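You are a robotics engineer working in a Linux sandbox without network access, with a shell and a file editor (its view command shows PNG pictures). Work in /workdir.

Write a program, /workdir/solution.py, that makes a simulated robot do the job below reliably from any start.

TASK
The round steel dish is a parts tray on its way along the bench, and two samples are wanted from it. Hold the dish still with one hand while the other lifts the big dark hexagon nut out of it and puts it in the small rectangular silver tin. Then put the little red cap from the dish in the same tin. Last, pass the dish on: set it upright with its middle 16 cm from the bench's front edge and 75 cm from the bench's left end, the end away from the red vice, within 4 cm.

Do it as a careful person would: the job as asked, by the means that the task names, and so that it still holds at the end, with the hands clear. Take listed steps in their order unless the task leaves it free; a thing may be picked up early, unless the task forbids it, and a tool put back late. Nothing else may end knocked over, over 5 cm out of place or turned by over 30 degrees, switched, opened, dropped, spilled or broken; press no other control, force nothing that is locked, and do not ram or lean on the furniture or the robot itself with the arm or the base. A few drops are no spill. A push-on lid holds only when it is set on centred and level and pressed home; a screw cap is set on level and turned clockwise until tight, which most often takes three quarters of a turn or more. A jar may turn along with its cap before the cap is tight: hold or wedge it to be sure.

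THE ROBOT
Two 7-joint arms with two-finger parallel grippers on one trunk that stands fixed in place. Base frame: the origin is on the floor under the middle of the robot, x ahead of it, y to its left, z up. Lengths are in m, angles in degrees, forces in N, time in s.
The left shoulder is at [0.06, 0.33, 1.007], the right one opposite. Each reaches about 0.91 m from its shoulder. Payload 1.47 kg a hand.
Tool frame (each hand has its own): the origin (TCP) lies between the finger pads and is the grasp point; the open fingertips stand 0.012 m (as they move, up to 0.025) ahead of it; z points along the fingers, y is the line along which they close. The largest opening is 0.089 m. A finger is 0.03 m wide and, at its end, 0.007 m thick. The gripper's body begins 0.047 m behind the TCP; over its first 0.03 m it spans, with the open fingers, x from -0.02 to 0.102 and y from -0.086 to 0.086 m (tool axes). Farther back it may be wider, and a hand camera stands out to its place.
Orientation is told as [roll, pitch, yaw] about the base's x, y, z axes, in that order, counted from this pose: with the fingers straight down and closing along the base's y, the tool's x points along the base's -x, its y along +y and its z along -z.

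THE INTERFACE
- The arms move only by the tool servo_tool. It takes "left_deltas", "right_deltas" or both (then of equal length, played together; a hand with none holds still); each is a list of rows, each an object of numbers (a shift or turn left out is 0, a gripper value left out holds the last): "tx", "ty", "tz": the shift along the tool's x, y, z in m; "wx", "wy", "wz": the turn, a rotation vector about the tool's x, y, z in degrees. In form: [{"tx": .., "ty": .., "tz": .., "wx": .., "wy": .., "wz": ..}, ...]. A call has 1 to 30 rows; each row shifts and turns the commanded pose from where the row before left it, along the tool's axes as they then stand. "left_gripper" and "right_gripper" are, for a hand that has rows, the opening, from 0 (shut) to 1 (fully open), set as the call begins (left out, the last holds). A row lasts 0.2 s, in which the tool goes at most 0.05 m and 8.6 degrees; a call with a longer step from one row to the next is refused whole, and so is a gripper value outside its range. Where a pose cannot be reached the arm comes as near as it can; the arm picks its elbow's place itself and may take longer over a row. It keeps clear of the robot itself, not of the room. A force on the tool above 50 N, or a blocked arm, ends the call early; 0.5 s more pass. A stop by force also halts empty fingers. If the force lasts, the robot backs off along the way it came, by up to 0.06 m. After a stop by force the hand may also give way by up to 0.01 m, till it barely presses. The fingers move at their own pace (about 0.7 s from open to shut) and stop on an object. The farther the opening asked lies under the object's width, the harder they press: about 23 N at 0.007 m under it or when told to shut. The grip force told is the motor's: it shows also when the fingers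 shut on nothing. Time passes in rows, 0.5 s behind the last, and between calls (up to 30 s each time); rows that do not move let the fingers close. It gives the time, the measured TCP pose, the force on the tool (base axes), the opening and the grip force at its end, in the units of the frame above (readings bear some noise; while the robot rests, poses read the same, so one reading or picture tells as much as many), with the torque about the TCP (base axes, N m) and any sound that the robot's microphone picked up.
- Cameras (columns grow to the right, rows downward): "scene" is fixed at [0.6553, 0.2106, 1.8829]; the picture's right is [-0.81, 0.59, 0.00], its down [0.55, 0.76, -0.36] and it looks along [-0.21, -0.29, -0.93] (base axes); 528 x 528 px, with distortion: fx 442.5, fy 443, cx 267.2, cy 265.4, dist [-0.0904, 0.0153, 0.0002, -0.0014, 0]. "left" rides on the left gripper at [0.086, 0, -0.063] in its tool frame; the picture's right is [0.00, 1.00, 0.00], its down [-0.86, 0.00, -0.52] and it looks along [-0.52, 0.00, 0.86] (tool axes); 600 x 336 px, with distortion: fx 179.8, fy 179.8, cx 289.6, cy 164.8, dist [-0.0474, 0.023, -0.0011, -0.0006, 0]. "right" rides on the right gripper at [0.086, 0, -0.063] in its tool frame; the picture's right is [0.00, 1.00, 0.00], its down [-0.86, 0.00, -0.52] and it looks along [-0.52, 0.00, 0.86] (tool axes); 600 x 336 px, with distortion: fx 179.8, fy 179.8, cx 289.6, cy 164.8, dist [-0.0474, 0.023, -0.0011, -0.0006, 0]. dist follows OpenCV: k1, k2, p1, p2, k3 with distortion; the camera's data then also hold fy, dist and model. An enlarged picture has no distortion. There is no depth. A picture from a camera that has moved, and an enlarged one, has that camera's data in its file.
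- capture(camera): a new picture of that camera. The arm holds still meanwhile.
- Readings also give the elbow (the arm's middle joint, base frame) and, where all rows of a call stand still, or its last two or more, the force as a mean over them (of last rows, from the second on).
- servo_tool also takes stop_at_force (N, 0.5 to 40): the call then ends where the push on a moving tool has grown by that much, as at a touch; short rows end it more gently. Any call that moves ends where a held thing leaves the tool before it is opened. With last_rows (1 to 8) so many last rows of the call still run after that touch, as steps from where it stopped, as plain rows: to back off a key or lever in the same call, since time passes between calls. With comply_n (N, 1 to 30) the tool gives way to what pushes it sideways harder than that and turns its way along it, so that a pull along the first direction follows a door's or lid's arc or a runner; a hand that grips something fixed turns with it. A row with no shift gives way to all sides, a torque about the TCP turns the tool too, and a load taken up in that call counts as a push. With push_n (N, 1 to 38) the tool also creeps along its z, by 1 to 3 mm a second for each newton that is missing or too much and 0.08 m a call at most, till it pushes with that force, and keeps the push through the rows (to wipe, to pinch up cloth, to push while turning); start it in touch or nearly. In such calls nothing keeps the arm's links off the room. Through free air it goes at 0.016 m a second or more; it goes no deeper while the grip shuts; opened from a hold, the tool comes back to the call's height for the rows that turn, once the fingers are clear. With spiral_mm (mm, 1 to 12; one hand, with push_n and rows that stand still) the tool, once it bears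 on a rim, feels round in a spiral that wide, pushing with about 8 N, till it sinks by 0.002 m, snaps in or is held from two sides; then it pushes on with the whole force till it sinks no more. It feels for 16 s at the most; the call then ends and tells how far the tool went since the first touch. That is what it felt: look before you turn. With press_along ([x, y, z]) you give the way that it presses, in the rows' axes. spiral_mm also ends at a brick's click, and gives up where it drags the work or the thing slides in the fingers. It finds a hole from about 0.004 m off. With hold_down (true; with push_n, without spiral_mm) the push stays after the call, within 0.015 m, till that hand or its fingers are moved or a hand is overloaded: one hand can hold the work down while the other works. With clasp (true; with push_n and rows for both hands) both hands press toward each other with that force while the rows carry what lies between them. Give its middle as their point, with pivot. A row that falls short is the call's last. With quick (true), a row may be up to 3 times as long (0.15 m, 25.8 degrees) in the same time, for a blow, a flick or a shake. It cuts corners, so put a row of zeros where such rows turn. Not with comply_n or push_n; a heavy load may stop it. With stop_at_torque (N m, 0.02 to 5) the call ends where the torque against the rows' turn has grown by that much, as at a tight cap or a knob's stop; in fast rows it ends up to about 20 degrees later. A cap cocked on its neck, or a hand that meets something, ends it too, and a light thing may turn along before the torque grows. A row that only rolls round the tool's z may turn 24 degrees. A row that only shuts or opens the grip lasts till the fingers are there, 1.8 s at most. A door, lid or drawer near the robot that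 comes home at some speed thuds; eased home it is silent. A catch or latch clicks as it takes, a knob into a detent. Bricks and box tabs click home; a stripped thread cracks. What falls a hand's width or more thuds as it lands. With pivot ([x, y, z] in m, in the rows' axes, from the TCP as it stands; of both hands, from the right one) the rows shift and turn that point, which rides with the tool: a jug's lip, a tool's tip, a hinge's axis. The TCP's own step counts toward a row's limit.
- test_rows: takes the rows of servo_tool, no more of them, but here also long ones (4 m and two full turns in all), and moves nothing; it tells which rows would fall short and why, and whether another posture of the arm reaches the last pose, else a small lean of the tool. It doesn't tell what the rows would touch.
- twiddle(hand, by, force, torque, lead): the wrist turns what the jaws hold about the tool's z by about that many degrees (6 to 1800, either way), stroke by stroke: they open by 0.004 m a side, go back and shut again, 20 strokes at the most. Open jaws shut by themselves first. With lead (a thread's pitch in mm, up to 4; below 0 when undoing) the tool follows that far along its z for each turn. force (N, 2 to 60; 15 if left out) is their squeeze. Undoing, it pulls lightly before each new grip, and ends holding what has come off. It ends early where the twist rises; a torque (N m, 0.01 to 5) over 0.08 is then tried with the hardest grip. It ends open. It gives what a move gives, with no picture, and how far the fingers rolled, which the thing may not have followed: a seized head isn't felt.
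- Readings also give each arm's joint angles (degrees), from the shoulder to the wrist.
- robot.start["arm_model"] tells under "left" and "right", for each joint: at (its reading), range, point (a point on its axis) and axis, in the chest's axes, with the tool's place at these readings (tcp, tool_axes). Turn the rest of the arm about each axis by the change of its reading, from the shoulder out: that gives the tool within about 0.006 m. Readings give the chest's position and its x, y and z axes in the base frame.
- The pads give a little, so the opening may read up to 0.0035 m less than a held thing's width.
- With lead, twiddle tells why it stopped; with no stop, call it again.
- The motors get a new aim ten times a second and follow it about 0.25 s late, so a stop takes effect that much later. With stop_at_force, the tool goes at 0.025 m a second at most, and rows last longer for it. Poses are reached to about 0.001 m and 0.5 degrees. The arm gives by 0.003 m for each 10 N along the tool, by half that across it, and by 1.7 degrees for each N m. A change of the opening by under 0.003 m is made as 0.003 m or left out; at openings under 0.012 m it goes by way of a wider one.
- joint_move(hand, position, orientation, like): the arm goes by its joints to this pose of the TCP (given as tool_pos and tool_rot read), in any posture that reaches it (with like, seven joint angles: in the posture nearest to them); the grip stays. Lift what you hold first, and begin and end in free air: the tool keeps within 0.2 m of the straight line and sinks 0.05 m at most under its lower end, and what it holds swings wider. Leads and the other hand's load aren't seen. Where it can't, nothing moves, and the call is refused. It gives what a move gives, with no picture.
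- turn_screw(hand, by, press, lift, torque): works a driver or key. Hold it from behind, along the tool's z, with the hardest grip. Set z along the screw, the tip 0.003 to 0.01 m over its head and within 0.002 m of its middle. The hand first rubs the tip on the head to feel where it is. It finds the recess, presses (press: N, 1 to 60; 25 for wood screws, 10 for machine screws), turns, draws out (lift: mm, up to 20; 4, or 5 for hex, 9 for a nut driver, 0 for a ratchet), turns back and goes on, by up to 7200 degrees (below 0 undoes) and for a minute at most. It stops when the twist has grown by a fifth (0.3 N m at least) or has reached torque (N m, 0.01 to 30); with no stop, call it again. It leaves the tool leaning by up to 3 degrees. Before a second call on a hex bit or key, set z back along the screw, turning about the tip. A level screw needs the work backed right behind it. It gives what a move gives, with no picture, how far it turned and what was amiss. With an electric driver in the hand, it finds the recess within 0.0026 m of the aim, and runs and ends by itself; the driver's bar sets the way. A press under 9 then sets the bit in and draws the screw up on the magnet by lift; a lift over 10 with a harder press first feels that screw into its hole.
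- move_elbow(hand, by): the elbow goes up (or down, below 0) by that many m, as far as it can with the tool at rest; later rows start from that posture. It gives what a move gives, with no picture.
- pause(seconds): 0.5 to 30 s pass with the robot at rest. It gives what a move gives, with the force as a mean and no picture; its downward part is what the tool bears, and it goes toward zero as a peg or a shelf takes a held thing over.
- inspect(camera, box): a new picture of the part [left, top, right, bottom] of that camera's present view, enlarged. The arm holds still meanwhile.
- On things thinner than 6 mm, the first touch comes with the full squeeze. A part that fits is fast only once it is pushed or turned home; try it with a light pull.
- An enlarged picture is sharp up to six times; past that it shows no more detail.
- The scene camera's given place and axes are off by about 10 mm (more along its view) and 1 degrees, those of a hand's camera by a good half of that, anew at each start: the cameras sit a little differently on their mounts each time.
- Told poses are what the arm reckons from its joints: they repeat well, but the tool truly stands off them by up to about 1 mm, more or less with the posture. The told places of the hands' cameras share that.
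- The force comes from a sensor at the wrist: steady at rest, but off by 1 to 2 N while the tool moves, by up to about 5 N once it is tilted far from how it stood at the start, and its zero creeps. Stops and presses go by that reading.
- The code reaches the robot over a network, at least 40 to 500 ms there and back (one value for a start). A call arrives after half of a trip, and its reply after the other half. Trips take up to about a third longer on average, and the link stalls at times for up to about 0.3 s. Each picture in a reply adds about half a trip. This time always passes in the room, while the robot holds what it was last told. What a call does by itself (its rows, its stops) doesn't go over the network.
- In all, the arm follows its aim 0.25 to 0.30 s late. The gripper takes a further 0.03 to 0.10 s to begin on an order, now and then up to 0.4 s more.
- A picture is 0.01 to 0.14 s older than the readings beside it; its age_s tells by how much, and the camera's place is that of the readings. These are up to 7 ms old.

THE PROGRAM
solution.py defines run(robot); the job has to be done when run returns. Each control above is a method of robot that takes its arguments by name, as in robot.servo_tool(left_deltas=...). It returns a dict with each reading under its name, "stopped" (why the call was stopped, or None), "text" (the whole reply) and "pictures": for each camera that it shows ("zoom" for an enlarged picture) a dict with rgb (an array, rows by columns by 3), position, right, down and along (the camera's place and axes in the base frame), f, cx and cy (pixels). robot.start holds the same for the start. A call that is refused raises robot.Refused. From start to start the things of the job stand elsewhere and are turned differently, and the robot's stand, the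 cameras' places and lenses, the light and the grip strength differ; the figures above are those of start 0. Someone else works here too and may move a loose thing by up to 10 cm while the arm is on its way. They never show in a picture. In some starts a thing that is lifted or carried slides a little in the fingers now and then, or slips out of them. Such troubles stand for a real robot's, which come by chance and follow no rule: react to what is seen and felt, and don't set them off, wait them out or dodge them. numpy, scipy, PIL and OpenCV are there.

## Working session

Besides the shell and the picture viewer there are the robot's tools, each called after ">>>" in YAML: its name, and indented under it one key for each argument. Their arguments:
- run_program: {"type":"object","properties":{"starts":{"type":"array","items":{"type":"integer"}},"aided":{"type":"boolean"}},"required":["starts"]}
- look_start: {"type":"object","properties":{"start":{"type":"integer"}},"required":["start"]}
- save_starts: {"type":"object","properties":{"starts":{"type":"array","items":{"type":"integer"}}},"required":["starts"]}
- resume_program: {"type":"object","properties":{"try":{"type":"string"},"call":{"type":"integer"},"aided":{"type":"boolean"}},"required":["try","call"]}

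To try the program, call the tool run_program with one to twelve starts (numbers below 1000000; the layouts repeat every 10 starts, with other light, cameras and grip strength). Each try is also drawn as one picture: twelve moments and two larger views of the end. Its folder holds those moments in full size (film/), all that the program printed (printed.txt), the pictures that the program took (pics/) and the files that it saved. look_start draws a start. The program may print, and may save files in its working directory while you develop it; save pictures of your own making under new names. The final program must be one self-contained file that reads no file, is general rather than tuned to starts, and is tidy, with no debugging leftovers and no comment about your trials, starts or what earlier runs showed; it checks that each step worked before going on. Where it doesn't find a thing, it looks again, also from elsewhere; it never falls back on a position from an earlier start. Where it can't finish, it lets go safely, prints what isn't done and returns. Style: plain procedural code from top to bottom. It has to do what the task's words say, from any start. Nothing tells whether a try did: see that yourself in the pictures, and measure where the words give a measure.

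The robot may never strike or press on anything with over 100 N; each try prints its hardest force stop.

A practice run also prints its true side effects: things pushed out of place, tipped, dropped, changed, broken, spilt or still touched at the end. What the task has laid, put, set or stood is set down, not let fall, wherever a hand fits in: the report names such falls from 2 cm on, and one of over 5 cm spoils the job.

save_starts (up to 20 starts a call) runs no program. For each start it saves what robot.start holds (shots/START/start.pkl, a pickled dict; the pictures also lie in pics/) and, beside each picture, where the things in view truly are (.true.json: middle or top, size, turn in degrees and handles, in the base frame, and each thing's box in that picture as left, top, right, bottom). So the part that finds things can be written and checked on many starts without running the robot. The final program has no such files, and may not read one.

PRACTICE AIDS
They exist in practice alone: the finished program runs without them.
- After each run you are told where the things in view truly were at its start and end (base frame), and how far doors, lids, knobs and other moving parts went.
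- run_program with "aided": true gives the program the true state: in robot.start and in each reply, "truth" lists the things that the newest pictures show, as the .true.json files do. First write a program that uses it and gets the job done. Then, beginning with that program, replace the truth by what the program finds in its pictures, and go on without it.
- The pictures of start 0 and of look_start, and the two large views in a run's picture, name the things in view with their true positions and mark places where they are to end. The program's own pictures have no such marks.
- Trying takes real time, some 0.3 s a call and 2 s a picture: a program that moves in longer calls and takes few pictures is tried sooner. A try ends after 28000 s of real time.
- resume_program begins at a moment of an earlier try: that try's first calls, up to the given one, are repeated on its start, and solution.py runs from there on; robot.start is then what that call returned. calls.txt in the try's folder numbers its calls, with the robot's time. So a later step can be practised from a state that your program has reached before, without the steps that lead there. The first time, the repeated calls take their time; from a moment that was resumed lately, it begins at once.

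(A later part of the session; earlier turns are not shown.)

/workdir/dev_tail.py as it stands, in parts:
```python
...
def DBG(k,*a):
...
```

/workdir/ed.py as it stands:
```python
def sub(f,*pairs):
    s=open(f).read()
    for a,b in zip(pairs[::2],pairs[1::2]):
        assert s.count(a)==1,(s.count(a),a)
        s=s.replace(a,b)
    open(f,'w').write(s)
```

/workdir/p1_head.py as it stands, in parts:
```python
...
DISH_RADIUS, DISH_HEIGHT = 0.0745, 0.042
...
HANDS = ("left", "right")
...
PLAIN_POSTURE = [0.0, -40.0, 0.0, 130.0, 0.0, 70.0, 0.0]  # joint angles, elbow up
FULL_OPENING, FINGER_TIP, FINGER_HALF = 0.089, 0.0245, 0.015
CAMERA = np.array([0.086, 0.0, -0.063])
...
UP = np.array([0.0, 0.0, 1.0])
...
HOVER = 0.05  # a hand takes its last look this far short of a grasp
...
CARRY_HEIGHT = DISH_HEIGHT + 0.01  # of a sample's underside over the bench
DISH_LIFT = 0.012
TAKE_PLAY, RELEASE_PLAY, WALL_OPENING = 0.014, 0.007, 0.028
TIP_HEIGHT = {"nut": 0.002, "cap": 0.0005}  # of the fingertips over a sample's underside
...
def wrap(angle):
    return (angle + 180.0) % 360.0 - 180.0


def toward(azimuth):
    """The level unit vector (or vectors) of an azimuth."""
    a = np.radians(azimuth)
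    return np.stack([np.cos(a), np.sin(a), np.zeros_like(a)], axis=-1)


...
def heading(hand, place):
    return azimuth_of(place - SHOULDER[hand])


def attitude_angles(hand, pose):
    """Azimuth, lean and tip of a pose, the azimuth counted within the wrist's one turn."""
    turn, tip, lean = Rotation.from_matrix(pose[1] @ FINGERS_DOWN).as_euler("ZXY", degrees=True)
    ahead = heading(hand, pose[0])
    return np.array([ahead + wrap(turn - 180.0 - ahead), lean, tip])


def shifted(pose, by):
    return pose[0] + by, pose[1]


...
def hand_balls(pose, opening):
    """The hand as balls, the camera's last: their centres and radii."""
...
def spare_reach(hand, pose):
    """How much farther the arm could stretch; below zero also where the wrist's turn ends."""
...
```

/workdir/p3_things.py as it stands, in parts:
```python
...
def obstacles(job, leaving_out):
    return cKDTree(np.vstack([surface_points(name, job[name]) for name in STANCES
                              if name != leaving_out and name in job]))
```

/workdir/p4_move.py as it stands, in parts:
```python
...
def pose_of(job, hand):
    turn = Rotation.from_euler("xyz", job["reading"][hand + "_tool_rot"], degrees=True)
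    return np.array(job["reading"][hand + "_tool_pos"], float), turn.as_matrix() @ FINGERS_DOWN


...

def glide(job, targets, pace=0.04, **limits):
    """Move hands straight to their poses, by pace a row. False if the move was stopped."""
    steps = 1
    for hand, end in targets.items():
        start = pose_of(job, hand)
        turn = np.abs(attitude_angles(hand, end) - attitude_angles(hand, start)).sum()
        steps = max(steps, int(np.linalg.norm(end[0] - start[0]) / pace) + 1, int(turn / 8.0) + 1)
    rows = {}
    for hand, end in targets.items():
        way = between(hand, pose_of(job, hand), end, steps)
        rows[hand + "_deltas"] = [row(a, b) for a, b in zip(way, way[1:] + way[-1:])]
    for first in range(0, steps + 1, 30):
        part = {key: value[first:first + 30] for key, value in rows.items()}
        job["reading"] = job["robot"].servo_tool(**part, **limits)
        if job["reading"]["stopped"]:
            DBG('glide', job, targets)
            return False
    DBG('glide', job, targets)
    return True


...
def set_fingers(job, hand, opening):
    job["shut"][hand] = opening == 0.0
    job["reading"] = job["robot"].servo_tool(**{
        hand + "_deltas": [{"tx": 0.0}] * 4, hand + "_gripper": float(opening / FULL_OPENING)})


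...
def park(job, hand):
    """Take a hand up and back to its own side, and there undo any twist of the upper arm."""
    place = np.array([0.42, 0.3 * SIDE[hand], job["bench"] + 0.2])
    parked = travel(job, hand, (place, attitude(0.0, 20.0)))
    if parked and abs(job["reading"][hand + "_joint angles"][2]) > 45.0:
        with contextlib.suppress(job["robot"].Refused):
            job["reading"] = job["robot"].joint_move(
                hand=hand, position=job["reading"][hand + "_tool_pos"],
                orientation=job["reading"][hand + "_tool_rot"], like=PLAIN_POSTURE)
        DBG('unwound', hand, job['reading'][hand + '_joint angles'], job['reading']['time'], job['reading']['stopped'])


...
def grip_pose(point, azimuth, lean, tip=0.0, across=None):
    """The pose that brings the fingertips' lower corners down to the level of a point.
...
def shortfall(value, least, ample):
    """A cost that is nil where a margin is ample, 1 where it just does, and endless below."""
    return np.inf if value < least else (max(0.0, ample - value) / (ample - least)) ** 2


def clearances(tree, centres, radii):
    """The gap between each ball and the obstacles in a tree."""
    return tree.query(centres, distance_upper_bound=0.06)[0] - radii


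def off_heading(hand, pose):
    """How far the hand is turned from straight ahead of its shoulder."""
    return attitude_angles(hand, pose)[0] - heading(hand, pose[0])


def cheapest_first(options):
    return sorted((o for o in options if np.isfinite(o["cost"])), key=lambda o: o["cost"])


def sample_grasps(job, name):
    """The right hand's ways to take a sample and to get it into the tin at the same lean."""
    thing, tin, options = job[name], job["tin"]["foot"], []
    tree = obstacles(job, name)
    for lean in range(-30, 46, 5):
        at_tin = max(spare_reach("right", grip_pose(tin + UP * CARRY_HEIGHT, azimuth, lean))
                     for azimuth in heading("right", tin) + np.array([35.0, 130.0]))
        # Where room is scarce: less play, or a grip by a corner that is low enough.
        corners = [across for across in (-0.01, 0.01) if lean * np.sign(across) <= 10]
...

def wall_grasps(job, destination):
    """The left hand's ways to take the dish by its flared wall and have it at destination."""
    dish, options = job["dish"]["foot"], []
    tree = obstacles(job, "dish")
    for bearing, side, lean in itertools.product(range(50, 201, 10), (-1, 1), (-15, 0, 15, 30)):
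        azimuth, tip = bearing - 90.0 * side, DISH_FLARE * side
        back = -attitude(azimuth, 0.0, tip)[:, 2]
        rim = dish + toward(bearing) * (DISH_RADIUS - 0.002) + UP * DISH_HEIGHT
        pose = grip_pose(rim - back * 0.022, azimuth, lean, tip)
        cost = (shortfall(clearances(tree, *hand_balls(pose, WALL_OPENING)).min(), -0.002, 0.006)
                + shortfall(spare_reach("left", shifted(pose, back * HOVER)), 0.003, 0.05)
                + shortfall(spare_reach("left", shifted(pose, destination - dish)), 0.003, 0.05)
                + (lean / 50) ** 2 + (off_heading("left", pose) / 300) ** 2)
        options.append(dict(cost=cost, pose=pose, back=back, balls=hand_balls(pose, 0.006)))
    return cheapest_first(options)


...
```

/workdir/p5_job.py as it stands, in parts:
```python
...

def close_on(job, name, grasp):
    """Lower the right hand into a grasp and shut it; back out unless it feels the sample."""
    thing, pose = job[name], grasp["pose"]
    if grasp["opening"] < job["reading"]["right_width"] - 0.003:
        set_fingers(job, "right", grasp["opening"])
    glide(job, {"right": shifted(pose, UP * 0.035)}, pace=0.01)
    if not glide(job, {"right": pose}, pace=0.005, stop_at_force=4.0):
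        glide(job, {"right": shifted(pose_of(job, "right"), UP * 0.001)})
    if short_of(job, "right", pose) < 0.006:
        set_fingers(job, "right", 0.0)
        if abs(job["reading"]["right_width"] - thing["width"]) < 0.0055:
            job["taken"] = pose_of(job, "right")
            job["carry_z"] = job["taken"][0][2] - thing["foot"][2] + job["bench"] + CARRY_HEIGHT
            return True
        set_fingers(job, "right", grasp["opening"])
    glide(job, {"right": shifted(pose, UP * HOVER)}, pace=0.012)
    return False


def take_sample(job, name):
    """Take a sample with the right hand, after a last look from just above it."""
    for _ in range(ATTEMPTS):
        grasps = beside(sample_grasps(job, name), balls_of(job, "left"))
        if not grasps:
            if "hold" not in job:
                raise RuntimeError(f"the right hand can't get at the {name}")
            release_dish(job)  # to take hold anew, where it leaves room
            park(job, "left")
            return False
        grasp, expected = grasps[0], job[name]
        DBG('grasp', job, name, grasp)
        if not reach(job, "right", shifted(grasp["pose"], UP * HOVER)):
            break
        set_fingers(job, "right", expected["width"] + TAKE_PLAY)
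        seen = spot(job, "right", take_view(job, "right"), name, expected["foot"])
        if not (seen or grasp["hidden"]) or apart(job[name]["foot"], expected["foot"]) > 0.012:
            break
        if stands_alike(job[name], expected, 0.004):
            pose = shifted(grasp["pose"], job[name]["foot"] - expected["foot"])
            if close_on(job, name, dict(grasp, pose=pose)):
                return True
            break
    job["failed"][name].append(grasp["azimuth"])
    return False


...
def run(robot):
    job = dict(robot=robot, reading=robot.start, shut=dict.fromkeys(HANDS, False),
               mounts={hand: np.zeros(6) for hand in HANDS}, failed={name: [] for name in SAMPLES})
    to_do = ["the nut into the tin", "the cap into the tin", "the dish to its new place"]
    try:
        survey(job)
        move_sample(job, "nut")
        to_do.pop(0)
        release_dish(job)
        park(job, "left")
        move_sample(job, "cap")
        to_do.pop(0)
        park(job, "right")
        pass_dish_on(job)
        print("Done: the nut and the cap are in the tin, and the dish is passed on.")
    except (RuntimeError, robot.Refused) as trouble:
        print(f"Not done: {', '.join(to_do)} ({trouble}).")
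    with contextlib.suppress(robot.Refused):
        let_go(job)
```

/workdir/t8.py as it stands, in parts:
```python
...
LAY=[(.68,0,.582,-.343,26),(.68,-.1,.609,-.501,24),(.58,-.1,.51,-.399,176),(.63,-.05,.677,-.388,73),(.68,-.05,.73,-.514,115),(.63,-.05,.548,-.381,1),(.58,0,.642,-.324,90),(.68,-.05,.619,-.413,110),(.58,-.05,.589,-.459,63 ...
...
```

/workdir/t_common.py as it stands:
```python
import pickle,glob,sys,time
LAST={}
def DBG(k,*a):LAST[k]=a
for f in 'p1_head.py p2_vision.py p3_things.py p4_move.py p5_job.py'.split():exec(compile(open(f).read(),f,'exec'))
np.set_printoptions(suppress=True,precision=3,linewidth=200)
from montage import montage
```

```bash
cd /workdir && grep -n "see cap" runs/022_start3154/log.txt | head -1; awk '/see cap/{f=1} f' runs/022_start3154/log.txt | sed 's/ J [-0-9 ]*|//' | cut -c1-200 | head -90
```

```text
50:  see cap #25 0.655 0.004 0.943 0.0 15 dish 0.97 ok err -0 2 tilt 87
  see cap #25 0.655 0.004 0.943 0.0 15 dish 0.97 ok err -0 2 tilt 87
grasp cap 90 10 0 cost 3.17 gap 0.273 left 0.0281 [-0.3, 0.2, 0.2]
  glide right 0.655 -0.010 1.029 90 10 0 e 0.9 w 0.0288 F -0.2 -0.1 0.0  t 272.0
  glide right 0.655 -0.010 1.020 90 10 0 e 1.4 w 0.0288 F -0.1 -0.2 0.0  t 273.0
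  see cap #26 0.656 0.002 0.943 0.0 15 dish 1.00 ok err 1 0 tilt 87
  glide right 0.656 -0.012 1.005 90 10 0 e 1.1 w 0.0228 F 0.0 -0.2 0.1  t 277.6
! glide right 0.656 -0.012 0.970 90 10 0 e 5.6 w 0.0228 F -0.1 -0.8 0.1 stopped in row 8 (right hand): the force on the tool changed by as much as  t 279.9
  glide right 0.657 -0.014 0.977 90 10 0 e 0.5 w 0.0228 F -0.2 -0.3 -0.2  t 280.9
  glide right 0.656 -0.012 1.020 90 10 0 e 0.3 w 0.0228 F 0.0 0.2 0.2  t 282.6
  glide right 0.656 -0.012 1.029 90 10 0 e 1.0 w 0.0228 F 0.0 0.0 0.4  t 283.7
  glide right 0.589 -0.033 1.076 29 25 0 e 1.1 w 0.0228 F 0.1 -0.2 0.3  t 286.5
  see dish #27 0.676 -0.045 0.929 0.0 1 bench 0.80 ok err -0 2 tilt 0
  see cap #27 0.655 0.004 0.943 0.0 15 dish 1.00 ok err -1 1 tilt 87
grasp cap 90 10 0 cost 3.34 gap 0.273 left 0.0281 [-0.1, 0.0, 0.0]
  glide right 0.655 -0.010 1.029 90 10 0 e 0.7 w 0.0228 F -0.1 -0.1 0.1  t 290.3
  glide right 0.655 -0.010 1.020 90 10 0 e 0.4 w 0.0228 F 0.4 -0.1 0.1  t 291.4
  see cap #28 0.657 0.003 0.943 0.0 15 dish 1.00 ok err 1 0 tilt 87
  glide right 0.657 -0.011 1.005 90 10 0 e 1.0 w 0.0288 F -0.2 0.1 0.1  t 294.5
! glide right 0.657 -0.011 0.970 90 10 0 e 11.0 w 0.0288 F 0.4 -1.0 0.7 stopped in row 8 (right hand): the force on the tool changed by as much as  t 296.7
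  glide right 0.656 -0.012 0.982 90 10 0 e 0.2 w 0.0288 F 0.0 -0.3 0.0  t 297.7
  glide right 0.657 -0.011 1.020 90 10 0 e 1.2 w 0.0288 F -0.1 -0.2 0.0  t 299.4
  glide right 0.657 -0.011 1.029 90 10 0 e 0.8 w 0.0288 F -0.1 -0.2 -0.1  t 300.6
  glide right 0.589 -0.033 1.076 29 25 0 e 0.5 w 0.0288 F -0.3 -0.5 0.3  t 303.4
  see dish #29 0.674 -0.046 0.929 0.0 1 bench 0.77 ok err -1 1 tilt 0
  see cap #29 0.655 0.005 0.943 0.0 15 dish 1.00 ok err -0 2 tilt 87
grasp cap -30 25 0 cost 6.17 gap 0.181 left 0.0281 [-0.2, 0.4, 0.2]
  glide right 0.650 0.008 1.029 -30 25 0 e 0.5 w 0.0288 F -0.2 -0.2 0.4  t 306.8
  glide right 0.650 0.008 1.022 -30 25 0 e 0.7 w 0.0288 F -0.2 -0.3 0.0  t 307.8
  see cap #30 0.654 0.006 0.943 0.0 15 dish 0.96 ok err -1 3 tilt 87
  glide right 0.649 0.009 1.007 -30 25 0 e 0.5 w 0.0288 F 0.0 -0.5 0.0  t 310.8
! glide right 0.649 0.009 0.972 -30 25 0 e 28.8 w 0.0288 F -0.2 -0.6 0.9 stopped in row 4 (right hand): the force on the tool changed by as much as  t 312.4
  glide right 0.649 0.009 1.002 -30 25 -0 e 0.6 w 0.0288 F -0.1 -0.4 0.0  t 313.5
  glide right 0.649 0.009 1.022 -30 25 0 e 0.1 w 0.0288 F -0.2 -0.3 0.0  t 314.8
  glide right 0.589 -0.032 1.076 29 25 0 e 0.4 w 0.0288 F -0.1 -0.5 -0.2  t 317.2
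  see dish #31 0.675 -0.045 0.929 0.0 1 bench 0.77 ok err -0 2 tilt 0
  see cap #31 0.654 0.003 0.943 0.0 15 dish 1.00 ok err -0 1 tilt 87
grasp cap -90 -10 0 cost 3.46 gap 0.302 left 0.0281 [-0.1, -0.1, 0.1]
  glide right 0.654 -0.011 1.029 -90 -10 0 e 1.0 w 0.0288 F 0.1 -0.2 0.4  t 323.0
  glide right 0.654 -0.011 1.020 -90 -10 0 e 0.6 w 0.0288 F -0.2 -0.4 0.1  t 324.1
  see cap #32 0.654 0.006 0.943 0.0 15 dish 0.96 ok err -0 4 tilt 87
  glide right 0.654 -0.008 1.005 -90 -10 0 e 0.2 w 0.0288 F -0.2 0.0 -0.1  t 327.1
! glide right 0.654 -0.008 0.970 -90 -10 0 e 5.6 w 0.0288 F 0.8 -2.0 2.3 stopped in row 9 (right hand): the force on the tool changed by as much as  t 329.5
  glide right 0.655 -0.009 0.977 -90 -10 -0 e 0.6 w 0.0288 F 1.0 -2.2 2.1  t 330.6
  glide right 0.654 -0.008 1.020 -90 -10 0 e 1.5 w 0.0288 F -0.2 -0.2 0.1  t 332.3
  glide right 0.652 -0.008 1.029 -90 -10 -0 e 0.2 w 0.0288 F -0.2 0.0 -0.1  t 333.4
  glide right 0.588 -0.034 1.076 29 25 0 e 1.0 w 0.0288 F -0.3 -0.2 -0.1  t 338.2
  see dish #33 0.672 -0.043 0.929 0.0 1 bench 0.77 ok err -1 1 tilt 0
  see cap #33 0.651 0.007 0.943 0.0 15 dish 0.99 ok err -0 2 tilt 87
grasp cap 90 10 0 cost 3.69 gap 0.268 left 0.0281 [-0.1, 0.3, 0.0]
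  glide right 0.651 -0.007 1.029 90 10 0 e 0.7 w 0.0288 F 0.3 0.0 -0.3  t 342.0
  glide right 0.651 -0.007 1.020 90 10 0 e 0.4 w 0.0288 F 0.3 0.0 0.0  t 343.1
  see cap #34 0.653 0.005 0.943 0.0 15 dish 1.00 ok err 2 0 tilt 87
  glide right 0.653 -0.009 1.005 90 10 0 e 0.7 w 0.0288 F 0.2 -0.1 0.3  t 346.0
! glide right 0.653 -0.009 0.970 90 10 0 e 7.0 w 0.0288 F 0.6 -0.4 0.5 stopped in row 8 (right hand): the force on the tool changed by as much as  t 348.2
  glide right 0.653 -0.010 0.978 90 10 -0 e 0.3 w 0.0288 F 0.2 -0.3 0.0  t 349.3
  glide right 0.653 -0.009 1.020 90 10 0 e 1.1 w 0.0288 F 0.0 -0.3 0.3  t 350.9
  glide right 0.585 -0.031 1.076 30 25 0 e 1.2 w 0.0288 F 0.3 -0.1 -0.3  t 353.8
  see dish #35 0.670 -0.043 0.929 0.0 1 bench 0.79 ok err -1 0 tilt 0
  see cap #35 0.650 0.008 0.943 0.0 15 dish 0.99 ok err -1 2 tilt 87
grasp cap -90 -10 0 cost 4.04 gap 0.296 left 0.0281 [-0.2, 0.4, 0.1]
  glide right 0.650 -0.006 1.029 -90 -10 0 e 0.6 w 0.0288 F 0.4 0.1 -0.2  t 359.5
  glide right 0.650 -0.006 1.020 -90 -10 0 e 0.4 w 0.0288 F 0.0 0.0 0.0  t 360.6
  see cap #36 0.650 0.010 0.943 0.0 15 dish 0.96 ok err -1 4 tilt 87
  glide right 0.650 -0.004 1.005 -90 -10 0 e 1.1 w 0.0228 F 0.3 -0.2 0.3  t 365.3
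! glide right 0.650 -0.004 0.970 -90 -10 0 e 5.1 w 0.0228 F 1.0 -2.4 2.7 stopped in row 8 (right hand): the force on the tool changed by as much as  t 367.6
  glide right 0.650 -0.006 0.976 -90 -10 -0 e 0.7 w 0.0228 F 1.0 -2.6 2.0  t 368.7
! glide right 0.650 -0.004 1.020 -90 -10 0 e 8.0 w 0.0228 F -0.3 -0.1 0.0  t 375.1
  glide right 0.650 -0.004 1.029 -90 -10 0 e 0.4 w 0.0228 F -0.1 -0.3 -0.3  t 376.2
  glide right 0.584 -0.030 1.076 30 25 0 e 0.7 w 0.0228 F -0.1 -0.4 -0.1  t 381.0
  see dish #37 0.671 -0.040 0.929 0.0 1 bench 0.78 ok err -0 -1 tilt 0
  see cap #37 0.640 0.007 0.943 0.0 15 dish 1.00 ok err -0 1 tilt 87
grasp cap 105 10 0 cost 4.56 gap 0.256 left 0.0281 [-0.2, 0.1, 0.2]
  glide right 0.643 -0.007 1.029 105 10 0 e 0.9 w 0.0228 F 0.0 -0.1 -0.1  t 385.2
  glide right 0.643 -0.007 1.020 105 10 0 e 0.8 w 0.0228 F 0.2 -0.2 -0.1  t 386.2
  see cap #38 0.642 0.006 0.943 0.0 15 dish 1.00 ok err 2 0 tilt 87
  glide right 0.645 -0.008 1.005 105 10 0 e 0.9 w 0.0228 F 0.0 -0.2 -0.1  t 391.2
! glide right 0.645 -0.008 0.970 105 10 0 e 2.4 w 0.0228 F 1.7 -0.3 0.4 stopped in row 8 (right hand): the force on the tool changed by as much as  t 393.6
  glide right 0.646 -0.009 0.974 105 10 0 e 0.1 w 0.0228 F 0.5 -0.2 -0.3  t 394.7
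place cap 25 10 0 cost 1.17
  glide right 0.646 -0.009 1.012 105 10 0 e 0.2 w 0.0152 F -0.3 -0.1 -0.4  t 399.0
  glide right 0.707 -0.497 1.012 25 10 0 e 0.8 w 0.0152 F 0.0 -0.2 0.0  t 403.9
  see tin #39 0.731 -0.513 0.929 114.0 180 bench 0.82 ok err 1 1 tilt 0
  glide right 0.707 -0.497 0.964 25 10 0 e 0.9 w 0.0152 F 0.0 -0.2 0.0  t 407.4
  glide right 0.707 -0.496 1.013 24 10 0 e 0.5 w 0.0221 F -0.1 -0.2 -0.3  t 410.9
  glide right 0.706 -0.496 1.029 24 10 0 e 0.7 w 0.0221 F 0.1 0.1 0.1  t 412.0
  glide right 0.637 -0.475 1.076 -14 25 0 e 0.2 w 0.0221 F 0.0 -0.3 0.1  t 414.3
  see tin #40 0.730 -0.511 0.929 114.0 180 bench 0.89 ok err 1 1 tilt 0
  see cap #40 0.719 -0.486 0.933 0.0 15 tin 1.00 ok err 0 1 tilt 87
  glide right 0.420 -0.300 1.129 -0 20 0 e 1.0 w 0.0221 F 0.2 -0.2 -0.2  t 417.4
  glide left 0.606 -0.001 1.076 -31 25 0 e 0.6 w 0.0281 F -0.2 -0.3 0.0  t 420.1
```

```bash
cd /workdir && mkdir -p my/v1parts && cp p[1-5]_*.py my/v1parts/ && cat ed.py x_drop.py t14.py
```

```text
def sub(f,*pairs):
    s=open(f).read()
    for a,b in zip(pairs[::2],pairs[1::2]):
        assert s.count(a)==1,(s.count(a),a)
        s=s.replace(a,b)
    open(f,'w').write(s)


# practice harness: drops and false beliefs
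import os
_H=dict(n=0,done=set())
def _rng(job):
    if 'rng' not in _H:
        s=job['robot'].start
        _H['rng']=np.random.default_rng(int(np.asarray(s['pictures']['scene']['rgb'],float).mean()*10)+SEED)
    return _H['rng']
SEED=0
_carry=carry
def carry(job,pose,pace=0.025):
    name='nut' if job['reading']['right_width']>0.018 else 'cap'
    if pace==0.025 and name not in _H['done']:
        _H['done'].add(name);r=_rng(job)
        p,R=pose_of(job,'right');d=at_height(pose[0]-p,0);L=np.linalg.norm(d)
        s=r.choice([0.02,0.045,0.06,0.08,0.15,L-0.07,L-0.05])
        a=attitude_angles('right',(p,R))
        extra=r.choice([0,40]) if name=='nut' else 0
        q=(p+d/L*s+UP*0.004*(extra>0),attitude(a[0]-(60 if extra and a[0]>60 else 0),a[1]+extra))
        DBG('! HARNESS drop',name,round(s,3),extra)
        glide(job,{'right':q},0.025)
        set_fingers(job,'right',0.05);set_fingers(job,'right',0.0)
        return False
    return _carry(job,pose,pace)
from t8 import *
def one(a):
    l,b,r=a;dx,dy,tx,ty,tt=LAY[l]
    job=dict(failed={'nut':[],'cap':[]},bench=.93,dish=thing('dish',dx,dy,.93),tin=thing('tin',tx,ty,.93,tt))
    job['cap']=thing('cap',*(job['dish']['foot']+toward(float(b))*r))
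    g=sample_grasps(job,'cap')
    return '%4.1f(%4.0f,%3.0f)'%(g[0]['cost'],*attitude_angles('right',g[0]['pose'])[:2]) if g else 'none'
if __name__=='__main__':
    with Pool(2) as P:
        for l in (0,4,5,8):
            for r in(.074,.08,.087,.095):print(l,r,' '.join(P.map(one,[(l,b,r) for b in(-160,-130,-110,-90,-70,-50,-20)])))
```

```bash
cd /workdir && cat t8.py && diff -q p4_move.py my/v1parts/p4_move.py; diff -q p5_job.py my/v1parts/p5_job.py; nproc
```

```text
exec(open('t_common.py').read())
from multiprocessing import Pool
def thing(n,x,y,z,turn=0,k=0,support='bench'):return dict(STANCES[n][k],foot=np.array([x,y,z]),turn=turn,support=support)
LAY=[(.68,0,.582,-.343,26),(.68,-.1,.609,-.501,24),(.58,-.1,.51,-.399,176),(.63,-.05,.677,-.388,73),(.68,-.05,.73,-.514,115),(.63,-.05,.548,-.381,1),(.58,0,.642,-.324,90),(.68,-.05,.619,-.413,110),(.58,-.05,.589,-.459,63),(.68,-.05,.657,-.336,63)]
def one(a):
    kind,seed=a;r=np.random.default_rng(seed);dx,dy,tx,ty,tt=LAY[seed%10]
    job=dict(failed={'nut':[],'cap':[]},bench=.93,dish=thing('dish',dx,dy,.93),tin=thing('tin',tx,ty,.93,tt))
    d=toward(r.uniform(0,360));turn=r.uniform(0,180)
    name=kind[:3];side='S' in kind
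    ext=0.0075 if name=='cap' else (STANCES['nut'][side]['outline'][0]@about_z(turn).T@d).max()
    if name=='nut':job['cap']=thing('cap',dx-.025,dy+.02,.944,support='dish')
    if 'wall' in kind:p=job['dish']['foot']+d*(0.058-ext)+UP*.014
    if 'outd' in kind:p=job['dish']['foot']+d*(0.068+ext)
    if 'near' in kind:p=job['dish']['foot']+d*(0.08+ext)
    if 'cap' in kind[3:]:p=job['cap']['foot']+d*(0.0078+ext)
    if 'tin' in kind:
        o,n=rounded_box(TIN_HALF,TIN_CORNER);i=r.integers(len(o));d=about_z(tt)@n[i]
        ext=0.0075 if name=='cap' else (STANCES['nut'][side]['outline'][0]@about_z(turn).T@d).max()
        p=job['tin']['foot']+about_z(tt)@o[i]+d*(ext+0.001)
    if name=='nut' and (apart(p,job['cap']['foot'])<0.022 or p[2]>.94 and apart(p,job['dish']['foot'])>.048):return None
    job[name]=thing(name,*p,turn,int(side))
    g=sample_grasps(job,name)
    return g[0]['cost'] if g else np.inf
if __name__=='__main__':
  for kind in 'capwall capoutd capnear captin nutwall nutcap nutoutd nutnear nuttin nutSwall nutScap nutSoutd nutSnear nutStin'.split():
    R=np.array([x for x in Pool(8).map(one,[(kind,s) for s in range(40)]) if x is not None])
    print(kind,len(R),'feasible %.2f'%(R<4.2).mean(),'median cost %.2f'%np.median(R))
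2
```

```bash
cd /workdir && cat > e1.py <<'EOF'
from ed import sub
s=open('p4_move.py').read()
a=s.index('def sample_grasps');b=s.index('def wall_grasps')
new='''def rated(job, name, tree, grasp):
    """A grasp with the room that it sweeps, and with want of room, view or luck in its cost."""
    thing, pose, slide = job[name], grasp["pose"], grasp["slide"]
    centres, radii = hand_balls(pose, grasp["opening"])
    way = [slide * 0.6, -slide] + [UP * z for z in np.linspace(0.0, HOVER, 8)]
    swept = np.vstack([centres + shift for shift in way]), np.tile(radii, len(way))
    gaps = clearances(tree, *swept)
    sight = np.linspace(thing["foot"] + UP * thing["level"],
                        pose[0] + UP * HOVER + pose[1] @ CAMERA, 50)
    hidden = clearances(tree, sight, 0.004).min() < 0
    repeats = sum(0.15 + 0.3 * (abs(wrap(grasp["azimuth"] - tried["azimuth"])) < 25)
                  for tried in job["tried"][name] if tried["slide"].any() == slide.any())
    cost = ((max(0.0, 0.005 - gaps.min()) / 0.005) ** 2 + 0.1 * (gaps < 0).sum()
            + 0.8 * hidden + repeats)
    return dict(grasp, cost=grasp["cost"] + cost, swept=swept, hidden=hidden)


def sample_grasps(job, name):
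    """The right hand's ways to take a sample and to get it into the tin at the same lean.

    In those with a slide, the fingers come down beside it, to draw it clear by their corners.
    """
    thing, tin, leans, options = job[name], job["tin"]["foot"], {}, []
    tree = obstacles(job, name)
    for lean in range(-30, 46, 5):
        at_tin = max(spare_reach("right", grip_pose(tin + UP * CARRY_HEIGHT, azimuth, lean))
                     for azimuth in heading("right", tin) + np.array([35.0, 130.0]))
        leans[lean] = shortfall(at_tin, 0.0, 0.04) + ((lean - 5) / 35) ** 2
    for lean, turn, play, side in itertools.product(leans, range(90, 450, thing["period"]),
                                                    (TAKE_PLAY, 0.008), (0, -1, 1)):
        azimuth = thing["turn"] + turn
        slide = toward(azimuth) * SLIDE * side
        pose = grip_pose(thing["foot"] + UP * TIP_HEIGHT[name] - slide, azimuth, lean,
                         across=0.01 * side or None)
        cost = ((min(leans.values()) + 0.7 + (lean / 35) ** 2 if side else leans[lean])
                + shortfall(spare_reach("right", shifted(pose, UP * HOVER)), 0.0, 0.045)
                + 0.3 * (play < TAKE_PLAY) + (off_heading("right", pose) / 300) ** 2)
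        if np.isfinite(cost) and lean * side <= 15:  # the leading corners have to be low
            options.append(rated(job, name, tree, dict(
                cost=cost, pose=pose, slide=slide, azimuth=azimuth, opening=thing["width"] + play)))
    return cheapest_first(options)


'''
open('p4_move.py','w').write(s[:a]+new+s[b:])
sub('p1_head.py','DISH_LIFT = 0.012\n','SLIDE = 0.012  # the fingers go this far along the floor to a sample that lies by a wall\nDISH_LIFT = 0.012\n')
sub('p5_job.py','''def close_on(job, name, grasp):''','''def draw_clear(job, slide):
    """Slide the open right fingers up to a sample, pinch it and draw it back along the floor."""
    start = pose_of(job, "right")
    glide(job, {"right": shifted(start, slide)}, pace=0.003, stop_at_force=4.0)
    set_fingers(job, "right", 0.0)
    glide(job, {"right": shifted(start, UP * 0.001 - slide)}, pace=0.005)


def close_on(job, name, grasp):''',
'''        set_fingers(job, "right", 0.0)
        if abs(job["reading"]["right_width"] - thing["width"]) < 0.0055:
            job["taken"] = pose_of(job, "right")
            job["carry_z"] = job["taken"][0][2] - thing["foot"][2] + job["bench"] + CARRY_HEIGHT
            return True
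''','''        if grasp["slide"].any():
            draw_clear(job, grasp["slide"])
        else:
            set_fingers(job, "right", 0.0)
            if abs(job["reading"]["right_width"] - thing["width"]) < 0.0055:
                job["taken"] = pose_of(job, "right")
                job["carry_z"] = job["taken"][0][2] - thing["foot"][2] + job["bench"] + CARRY_HEIGHT
                return True
''',
'''job["failed"][name].append(grasp["azimuth"])''','''job["tried"][name].append(grasp)''',
'''failed={name''','''tried={name''')
EOF
python3 e1.py; sed -i "s/failed=/tried=/" t3.py t8.py t13.py t14.py; cat t_common.py
cat > t15.py <<'EOF'
from t8 import *
import time
def one(a):
    l,b,r=a;dx,dy,tx,ty,tt=LAY[l]
    job=dict(tried={'nut':[],'cap':[]},bench=.93,dish=thing('dish',dx,dy,.93),tin=thing('tin',tx,ty,.93,tt))
    job['cap']=thing('cap',*(job['dish']['foot']+toward(float(b))*r+UP*.014*(r<.06)))
    t=time.time();g=sample_grasps(job,'cap');t=time.time()-t
    if not g:return 'none'
    g=g[0];gap=clearances(obstacles(job,'cap'),*g['swept']).min()
    return '%4.1f%s(%4.0f,%3.0f,%2.0f)'%(g['cost'],'S' if g['slide'].any() else ' ',*attitude_angles('right',g['pose'])[:2],gap*1000)+('h' if g['hidden'] else ' ')+(' %.1fs'%t if b==155 else '')
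if __name__=='__main__':
    B=(-160,-115,-70,-25,20,65,110,155)
    print(B)
    with Pool(2) as P:
        for l in (0,4,5):
            for r in(.032,.04,.046,.053,.0705,.08,.09):print(l,'%.3f'%r,' '.join(P.map(one,[(l,b,r) for b in B])),flush=True)
EOF
time python3 t15.py
```

```text
import pickle,glob,sys,time
LAST={}
def DBG(k,*a):LAST[k]=a
for f in 'p1_head.py p2_vision.py p3_things.py p4_move.py p5_job.py'.split():exec(compile(open(f).read(),f,'exec'))
np.set_printoptions(suppress=True,precision=3,linewidth=200)
from montage import montage
(-160, -115, -70, -25, 20, 65, 110, 155)
0 0.032  0.0 (  30, 10, 6)   0.1 (  45, 10, 5)   0.1 (  15, 15, 4)   0.2 (  15, 20, 4)   0.3 (  30, 20, 7)   0.2 (  30, 20, 5)   0.2 (  30, 20, 5)   0.1 (  -0, 15, 5)  1.5s
0 0.040  0.5 (  15, 25, 3)   0.5 (  60, 25, 3)   1.2S( -30, 15, 6)   0.8 ( -15, 30, 2)   0.6 (  15, 25, 2)   0.7 (  60, 25, 2)   1.1S(  75, 15, 7)   0.5 ( -30, 25, 3)  1.3s
0 0.046  0.8S(  15, 10, 6)   0.9S(  60, 15, 6)   1.6S( -30, 15, 3)   1.1S(  -0, 15, 4)   1.3S(  30, 15, 8)   1.2S(  45, 15, 6)   1.4S(  75, 15, 2)   1.1S( -15, 15, 4)  1.2s
0 0.053  1.7S(  15, 10, 1)   1.9S(  60, 10, 1)   2.9S( -45, 15, 1)   1.9S( -15, 15, 2)   1.6S(  15, 15, 4)   1.7S(  60, 15, 4)   2.5S(  90, 15, 2)   2.2S( -30, 20, 1)  0.9s
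0 0.070  1.7S(  15, 15, 5)h  1.1S(-120,-15, 5)   2.3S( -90,-15, 1)   2.7 (  60, 40, 0)h  6.3 (  75, 45,-3)h  3.7 ( -15, 40,-1)h  2.1S(  45, 15, 2)h  1.0S( 150,-15, 5)  0.9s
0 0.080  1.0S( 180, -5, 5)   0.9S(-105,  0, 6)   1.2S(-105,-15, 4)   4.9S(  30, 15,-4)   7.0S(  30, 30,-5)   6.6S(  45, 25,-4)   3.4S( 165,-15,-1)   0.9S( 165, -5, 7)  0.9s
0 0.090  0.7S(  60,  5, 7)   0.7S(  30,  5, 9)   0.9S(  60, 15, 8)   5.2S( -15, 30,-4)   4.5S(  15, 30,-3)   4.4S(  60, 30,-3)   1.4S( -15, 15, 6)   0.7S(  15,  5, 7)  0.9s
4 0.032  0.1 (  30, 15, 7)   0.1 (  45, 15, 6)   0.1 (  15, 15, 4)   0.2 (  -0, 20, 5)   0.2 (  30, 20, 7)   0.2 (  45, 20, 6)   0.1 (  30, 15, 4)   0.1 (  -0, 15, 5)  1.9s
4 0.040  0.5 (  15, 25, 3)   0.5 (  60, 25, 3)   1.0S( -30, 15, 6)   0.7 ( -30, 30, 3)   0.6 (  15, 25, 2)   0.6 (  60, 25, 2)   1.0S(  75, 15, 7)   0.5 ( -30, 25, 3)  1.7s
4 0.046  0.9S(  15, 10, 6)   0.9S(  60, 10, 6)   1.3S( -45, 15, 4)   1.0S(   0, 15, 4)   1.0S(  30, 15, 8)   1.0S(  45, 15, 6)   1.3S(  90, 15, 6)   1.0S( -15, 10, 5)  1.5s
4 0.053  1.7S(  15,  5, 1)   1.8S(  60, 10, 1)   2.3S( -45, 15, 1)   1.4S( -15, 15, 2)   1.2S(  15, 15, 4)   1.2S(  60, 15, 4)   2.1S(  90, 15, 2)   1.9S( -30, 10, 1)  1.2s
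4 0.070  1.8S( 135,  0, 0)   1.2S(-120,-15, 5)   2.1S( -90,-15, 1)   2.7 (  60, 40, 0)h  6.1 (  75, 30,-3)h  2.5S(   0, 15, 2)h  2.1S(  45, 10, 2)h  1.1S( 150,-15, 5)  0.9s
4 0.080  1.2S( 165,-15, 4)   1.0S(-105,  0, 6)   1.2S(-105,-15, 4)   4.7S(  30, 15,-4)   5.8S(  15, 25,-4)   4.5S(  15, 15,-3)   1.6S( 150,-15, 2)   0.9S( 135, -5, 5)  0.9s
4 0.090  0.8S(  60,  5, 7)   0.8S(  30,  5, 9)   0.9S(  60, 10, 6)   3.0S( -30, 25, 1)   2.8S(  15, 25, 1)   2.6S(  60, 25, 1)   1.0S( -15, 15, 6)   0.8S(  15,  5, 7)  0.9s
5 0.032  0.0 (  30,  5, 6)   0.0 (  60,  5, 7)   0.1 (  15, 10, 4)   0.0 ( -15, 10, 6)   0.0 (  30, 10, 6)   0.0 (  45, 10, 5)   0.1 (  90, 10, 5)   0.0 ( -15,  5, 6)  3.0s
5 0.040  0.5 (  15, 25, 3)   0.5 (  60, 25, 3)   0.6 ( 105, 25, 3)   0.6 ( -30, 25, 2)   0.6 (  15, 25, 2)   0.6 (  60, 25, 2)   0.7 ( 105, 25, 2)   0.5 ( -30, 25, 3)  2.6s
5 0.046  0.7S(  15,  0, 6)   0.7S(  60,  0, 6)   0.8S( -60,  5, 6)   0.8S( -15,  5, 6)   0.8S(  30, 10, 7)   0.8S(  45, 10, 5)   0.8S(  90, 10, 5)   0.7S( -30,  0, 6)  2.1s
5 0.053  1.3S(  15, -5, 1)   1.4S(  60, -5, 1)   1.2S( -60, 15, 2)   1.0S( -30, 15, 4)   0.9S(  15, 15, 4)   0.9S(  60, 15, 4)   1.0S( 105, 15, 4)   1.3S( -30,-10, 3)  1.7s
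5 0.070  1.7S( 135,  0, 0)   1.1S(-120,-15, 5)   1.0S( -75,-15, 5)   2.5S(  45,  5, 0)h  3.7S(  90, 15,-0)h  2.1S(  -0, 10, 2)h  1.5S( 120,-15, 3)   1.0S( 150,-15, 5)  1.2s
5 0.080  1.1S( 165,-15, 4)   0.9S(-105,  0, 6)   0.8S( -75,  0, 7)   2.1S( -30, 10, 2)   2.8S(  15, 15,-1)   2.5S(  60, 15,-1)   1.0S( 135,-10, 5)   0.8S( 135, -5, 5)  1.2s
5 0.090  0.7S(  60,  5, 7)   0.7S(  30,  5, 9)   0.8S(  75,  5, 9)   1.2S( -15, 15, 6)   1.2S(  15, 20, 4)   1.1S(  60, 20, 4)   0.8S( -30,  5, 7)   0.7S(  15,  5, 7)  1.3s
real	1m46.296s
user	3m18.673s
sys	0m0.414s
```

```bash
cd /workdir && cat > e2.py <<'EOF'
from ed import sub
sub('p1_head.py','FULL_OPENING, FINGER_TIP','STRAIGHT_ELBOW = 27.5  # the fourth joint\'s angle at full stretch\nFULL_OPENING, FINGER_TIP')
sub('p4_move.py','''def glide(job''','''def change_posture(job, hand, like):
    """Leave the hand where it is, and bring the arm's joints as near to like as they go."""
    with contextlib.suppress(job["robot"].Refused):
        job["reading"] = job["robot"].joint_move(
            hand=hand, position=job["reading"][hand + "_tool_pos"],
            orientation=job["reading"][hand + "_tool_rot"], like=list(map(float, like)))
    DBG('! posture', hand, np.round(like), job['reading'][hand + '_joint angles'], job['reading']['time'], job['reading']['stopped'])


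def unlock_elbow(job, hand):
    """In free air, bend an elbow back that has flipped the wrong way at full stretch."""
    joints = job["reading"][hand + "_joint angles"]
    flipped = STRAIGHT_ELBOW - joints[3]
    if flipped > 3.0 and pose_of(job, hand)[0][2] - FINGER_TIP > job["bench"] + DISH_HEIGHT:
        change_posture(job, hand, joints + flipped * np.array([0, -1, 0, 2, 0, -1, 0]))


def glide(job''',
'''    for hand, end in targets.items():
        start = pose_of(job, hand)
''','''    for hand, end in targets.items():
        unlock_elbow(job, hand)
        start = pose_of(job, hand)
''',
'''        with contextlib.suppress(job["robot"].Refused):
            job["reading"] = job["robot"].joint_move(
                hand=hand, position=job["reading"][hand + "_tool_pos"],
                orientation=job["reading"][hand + "_tool_rot"], like=PLAIN_POSTURE)
        DBG('unwound', hand, job['reading'][hand + '_joint angles'], job['reading']['time'], job['reading']['stopped'])
''','''        change_posture(job, hand, PLAIN_POSTURE)
''')
EOF
python3 e2.py
python3 - <<'EOF'
import pickle,numpy as np
from scipy.spatial.transform import Rotation as R
s=pickle.load(open('/workdir/shots/0/start.pkl','rb'))
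m=s['arm_model']['right'];print(m if not isinstance(m,dict) else m.keys())
J=m['joints'] if 'joints' in m else m
for j in J:print(j)
EOF
```

```text
dict_keys(['at', 'range', 'point', 'axis', 'slides', 'tcp', 'tool_axes'])
at
range
point
axis
slides
tcp
tool_axes
```

```bash
cd /workdir && python3 - <<'EOF'
from ed import sub
sub('p4_move.py','''    if flipped > 3.0 and pose_of(job, hand)[0][2] - FINGER_TIP > job["bench"] + DISH_HEIGHT:
''','''    height = pose_of(job, hand)[0][2] - FINGER_TIP - job.get("bench", 0.0)
    if flipped > 3.0 and height > DISH_HEIGHT:
''')
EOF
cat > x_probe.py <<'EOF'


def DBG(*a):
    if a[0][0]=='!':print(*a)
def run(robot):
    job = dict(robot=robot, reading=robot.start, shut=dict.fromkeys(HANDS, False),
               mounts={hand: np.zeros(6) for hand in HANDS}, bench=0.93)
    def show(tag):
        r = job['reading']
        for h in ('right',):
            print(tag, h, r[h + '_tool_pos'], r[h + '_tool_rot'], r[h + '_joint angles'], r['time'])
    job['reading'] = robot.pause(seconds=0.5)
    show('start')
    far=pose_of(job,'right')
    for k in range(4):
        park(job,'right')
        show('park')
        glide(job,{'right':shifted(far,np.array([0.004+0.01*k,0,0]))})
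        show('far')
        glide(job,{'right':shifted(pose_of(job,'right'),np.array([-0.003,0,0]))})
        show('in')
    park(job,'right')
    show('park')
EOF
cat p1_head.py p2_vision.py p3_things.py p4_move.py p5_job.py x_probe.py > solution.py
```

```text
(no output)
```

>>> resume_program:
  try: "019_start211"
  call: 23

```text
start 211: the program ran to its end; ended at 94 s after 16 calls; force stops 0; side effects: none; picture: runs/023_start211/film.png
truly, at the start (base frame, m): steel parts dish middle [0.68, -0.1, 0.951], turned -90.0 degrees; head nut middle [0.688, -0.112, 0.954], turned -90.0 degrees; small rocker cover middle [0.609, -0.501, 0.95], turned 114.0 degrees; dust cap middle [0.655, -0.08, 0.951], turned -90.0 degrees; workbench front edge top [0.645, -0.05, 0.93], turned -90.0 degrees
truly, at the end (base frame, m): steel parts dish middle [0.68, -0.1, 0.951], turned -90.0 degrees; head nut middle [0.688, -0.112, 0.954], turned -90.0 degrees; small rocker cover middle [0.609, -0.501, 0.95], turned 114.0 degrees; dust cap middle [0.655, -0.08, 0.951], turned -90.0 degrees; workbench front edge top [0.645, -0.05, 0.93], turned -90.0 degrees; spanner drawer middle [0.671, -0.385, 0.8], slid to 0.0 (shut 0.0, open 0.34)
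truly, parts that move: spanner drawer slides from 0 (shut) to 340 (open) mm: 0 at the start, 0 to 0 on the way, 0 at the end
start right [0.6639, -0.3614, 1.0974] [0.4, 15.0, -70.1] [-11.2, 48.9, 9.2, 22.8, 7.5, 114.5, -111.9] 51.5
! posture right [ -11.   44.    9.   32.    8.  110. -112.] [-11.1, 48.2, 8.5, 23.9, 8.1, 114.0, -112.1] 52.7 None
park right [0.42, -0.2998, 1.1295] [0.1, 20.1, 180.0] [-18.7, -40.4, 16.4, 129.8, 12.6, 69.5, -6.5] 56.7
far right [0.6654, -0.3616, 1.0953] [0.6, 15.1, -70.3] [-10.3, 49.8, 5.3, 21.2, 10.7, 114.9, -112.3] 60.9
! posture right [ -10.   44.    5.   34.   11.  109. -112.] [-10.7, 47.7, 6.0, 25.3, 10.2, 113.1, -112.5] 62.0 None
in right [0.6624, -0.3616, 1.0948] [0.5, 15.1, -70.3] [-13.1, 43.4, 11.5, 33.3, 6.5, 109.4, -112.0] 63.1
park right [0.4203, -0.3001, 1.1296] [-0.1, 20.1, 180.0] [-24.3, -41.4, 19.7, 129.6, 16.4, 70.3, -9.9] 67.2
far right [0.667, -0.3585, 1.0982] [0.4, 14.8, -73.8] [-12.1, 45.2, 10.7, 29.6, 6.9, 110.4, -108.2] 71.0
in right [0.6641, -0.3594, 1.0979] [0.3, 14.8, -74.0] [-12.7, 42.4, 10.7, 34.8, 7.2, 108.2, -108.5] 72.2
park right [0.4197, -0.3003, 1.1299] [-0.3, 20.1, 179.8] [-28.7, -42.6, 22.2, 129.4, 19.3, 71.3, -12.3] 76.0
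far right [0.6703, -0.3567, 1.0992] [0.5, 15.3, -76.6] [-13.5, 45.7, 15.3, 29.4, 4.3, 109.7, -104.3] 79.9
in right [0.6671, -0.3565, 1.0992] [0.5, 15.3, -76.7] [-14.5, 42.4, 15.4, 35.1, 4.8, 107.2, -104.7] 81.1
park right [0.4206, -0.3002, 1.1303] [0.1, 20.2, 180.0] [-30.2, -42.9, 23.2, 129.3, 20.0, 71.5, -13.1] 84.9
far right [0.6735, -0.3555, 1.0992] [0.0, 15.5, -79.8] [-13.3, 48.0, 17.2, 25.3, 2.7, 111.1, -100.6] 88.6
in right [0.6696, -0.3555, 1.0987] [-0.1, 15.5, -79.8] [-15.7, 43.5, 19.7, 34.0, 1.8, 107.3, -100.4] 89.8
park right [0.4206, -0.3002, 1.1296] [0.0, 20.3, 179.9] [-30.9, -43.2, 23.6, 129.4, 20.6, 71.4, -13.5] 93.6
```

```bash
cd /workdir && python3 - <<'EOF'
import pickle,numpy as np
from scipy.spatial.transform import Rotation as R
s=pickle.load(open('/workdir/shots/0/start.pkl','rb'))
m=s['arm_model']['right'];P=np.array(m['point']);A=np.array(m['axis'])
print(m['range']);print(P)
d=[(np.linalg.norm(P[3]+R.from_rotvec(np.radians(a-m['at'][3])*A[3]).apply(P[5]-P[3])-P[1]),a) for a in np.arange(0,50,.25)]
print(max(d))
EOF
grep -n "def change_posture" -A22 p4_move.py
```

```text
[[-175.0, 175.0], [-116.0, 118.0], [-175.0, 175.0], [-3.0, 181.0], [-175.0, 175.0], [-95.0, 178.0], [-175.0, 175.0]]
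[[ 0.06   -0.33    0.    ]
 [ 0.06   -0.33    0.    ]
 [ 0.0167 -0.4415  0.2675]
 [ 0.0542 -0.4101  0.2866]
 [ 0.2927 -0.2245  0.4654]
 [ 0.2927 -0.2245  0.4654]
 [ 0.3503 -0.1749  0.3684]]
(np.float64(0.6487788618676475), np.float64(23.0))
22:def change_posture(job, hand, like):
23-    """Leave the hand where it is, and bring the arm's joints as near to like as they go."""
24-    with contextlib.suppress(job["robot"].Refused):
25-        job["reading"] = job["robot"].joint_move(
26-            hand=hand, position=job["reading"][hand + "_tool_pos"],
27-            orientation=job["reading"][hand + "_tool_rot"], like=list(map(float, like)))
28-    DBG('! posture', hand, np.round(like), job['reading'][hand + '_joint angles'], job['reading']['time'], job['reading']['stopped'])
29-
30-
31-def unlock_elbow(job, hand):
32-    """In free air, bend an elbow back that has flipped the wrong way at full stretch."""
33-    joints = job["reading"][hand + "_joint angles"]
34-    flipped = STRAIGHT_ELBOW - joints[3]
35-    height = pose_of(job, hand)[0][2] - FINGER_TIP - job.get("bench", 0.0)
36-    if flipped > 3.0 and height > DISH_HEIGHT:
37-        change_posture(job, hand, joints + flipped * np.array([0, -1, 0, 2, 0, -1, 0]))
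38-
39-
40-def glide(job, targets, pace=0.04, **limits):
41-    """Move hands straight to their poses, by pace a row. False if the move was stopped."""
42-    steps = 1
43-    for hand, end in targets.items():
44-        unlock_elbow(job, hand)
```

```bash
cd /workdir && python3 - <<'EOF'
from ed import sub
s=open('p4_move.py').read()
a=s.index('def change_posture');b=s.index('def glide')
new='''def change_posture(job, hand, place, like):
    """Bring the arm's joints near to like, with the hand at a place and turned as it is."""
    with contextlib.suppress(job["robot"].Refused):
        job["reading"] = job["robot"].joint_move(
            hand=hand, position=place.tolist(), orientation=job["reading"][hand + "_tool_rot"],
            like=list(map(float, like)))
    DBG('! posture', hand, np.round(like), job['reading'][hand + '_joint angles'], job['reading']['time'], job['reading']['stopped'])


def unlock_elbow(job, hand):
    """In free air, bend a stretched elbow the right way: bent the other way, it locks."""
    joints, place = job["reading"][hand + "_joint angles"], pose_of(job, hand)[0]
    height = place[2] - FINGER_TIP - job.get("bench", 0.0)
    if joints[3] < STRAIGHT_ELBOW + 2.0 and height > DISH_HEIGHT:
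        bend = (STRAIGHT_ELBOW + 8.0 - joints[3]) * np.array([0, -1, 0, 2, 0, -1, 0])
        change_posture(job, hand, place - toward(heading(hand, place)) * 0.003, joints + bend)


'''
open('p4_move.py','w').write(s[:a]+new+s[b:])
sub('p4_move.py','change_posture(job, hand, PLAIN_POSTURE)','change_posture(job, hand, place, PLAIN_POSTURE)')
sub('p1_head.py','STRAIGHT_ELBOW = 27.5','STRAIGHT_ELBOW = 23.0')
EOF
cat p1_head.py p2_vision.py p3_things.py p4_move.py p5_job.py x_probe.py > solution.py
```

```text
(no output)
```

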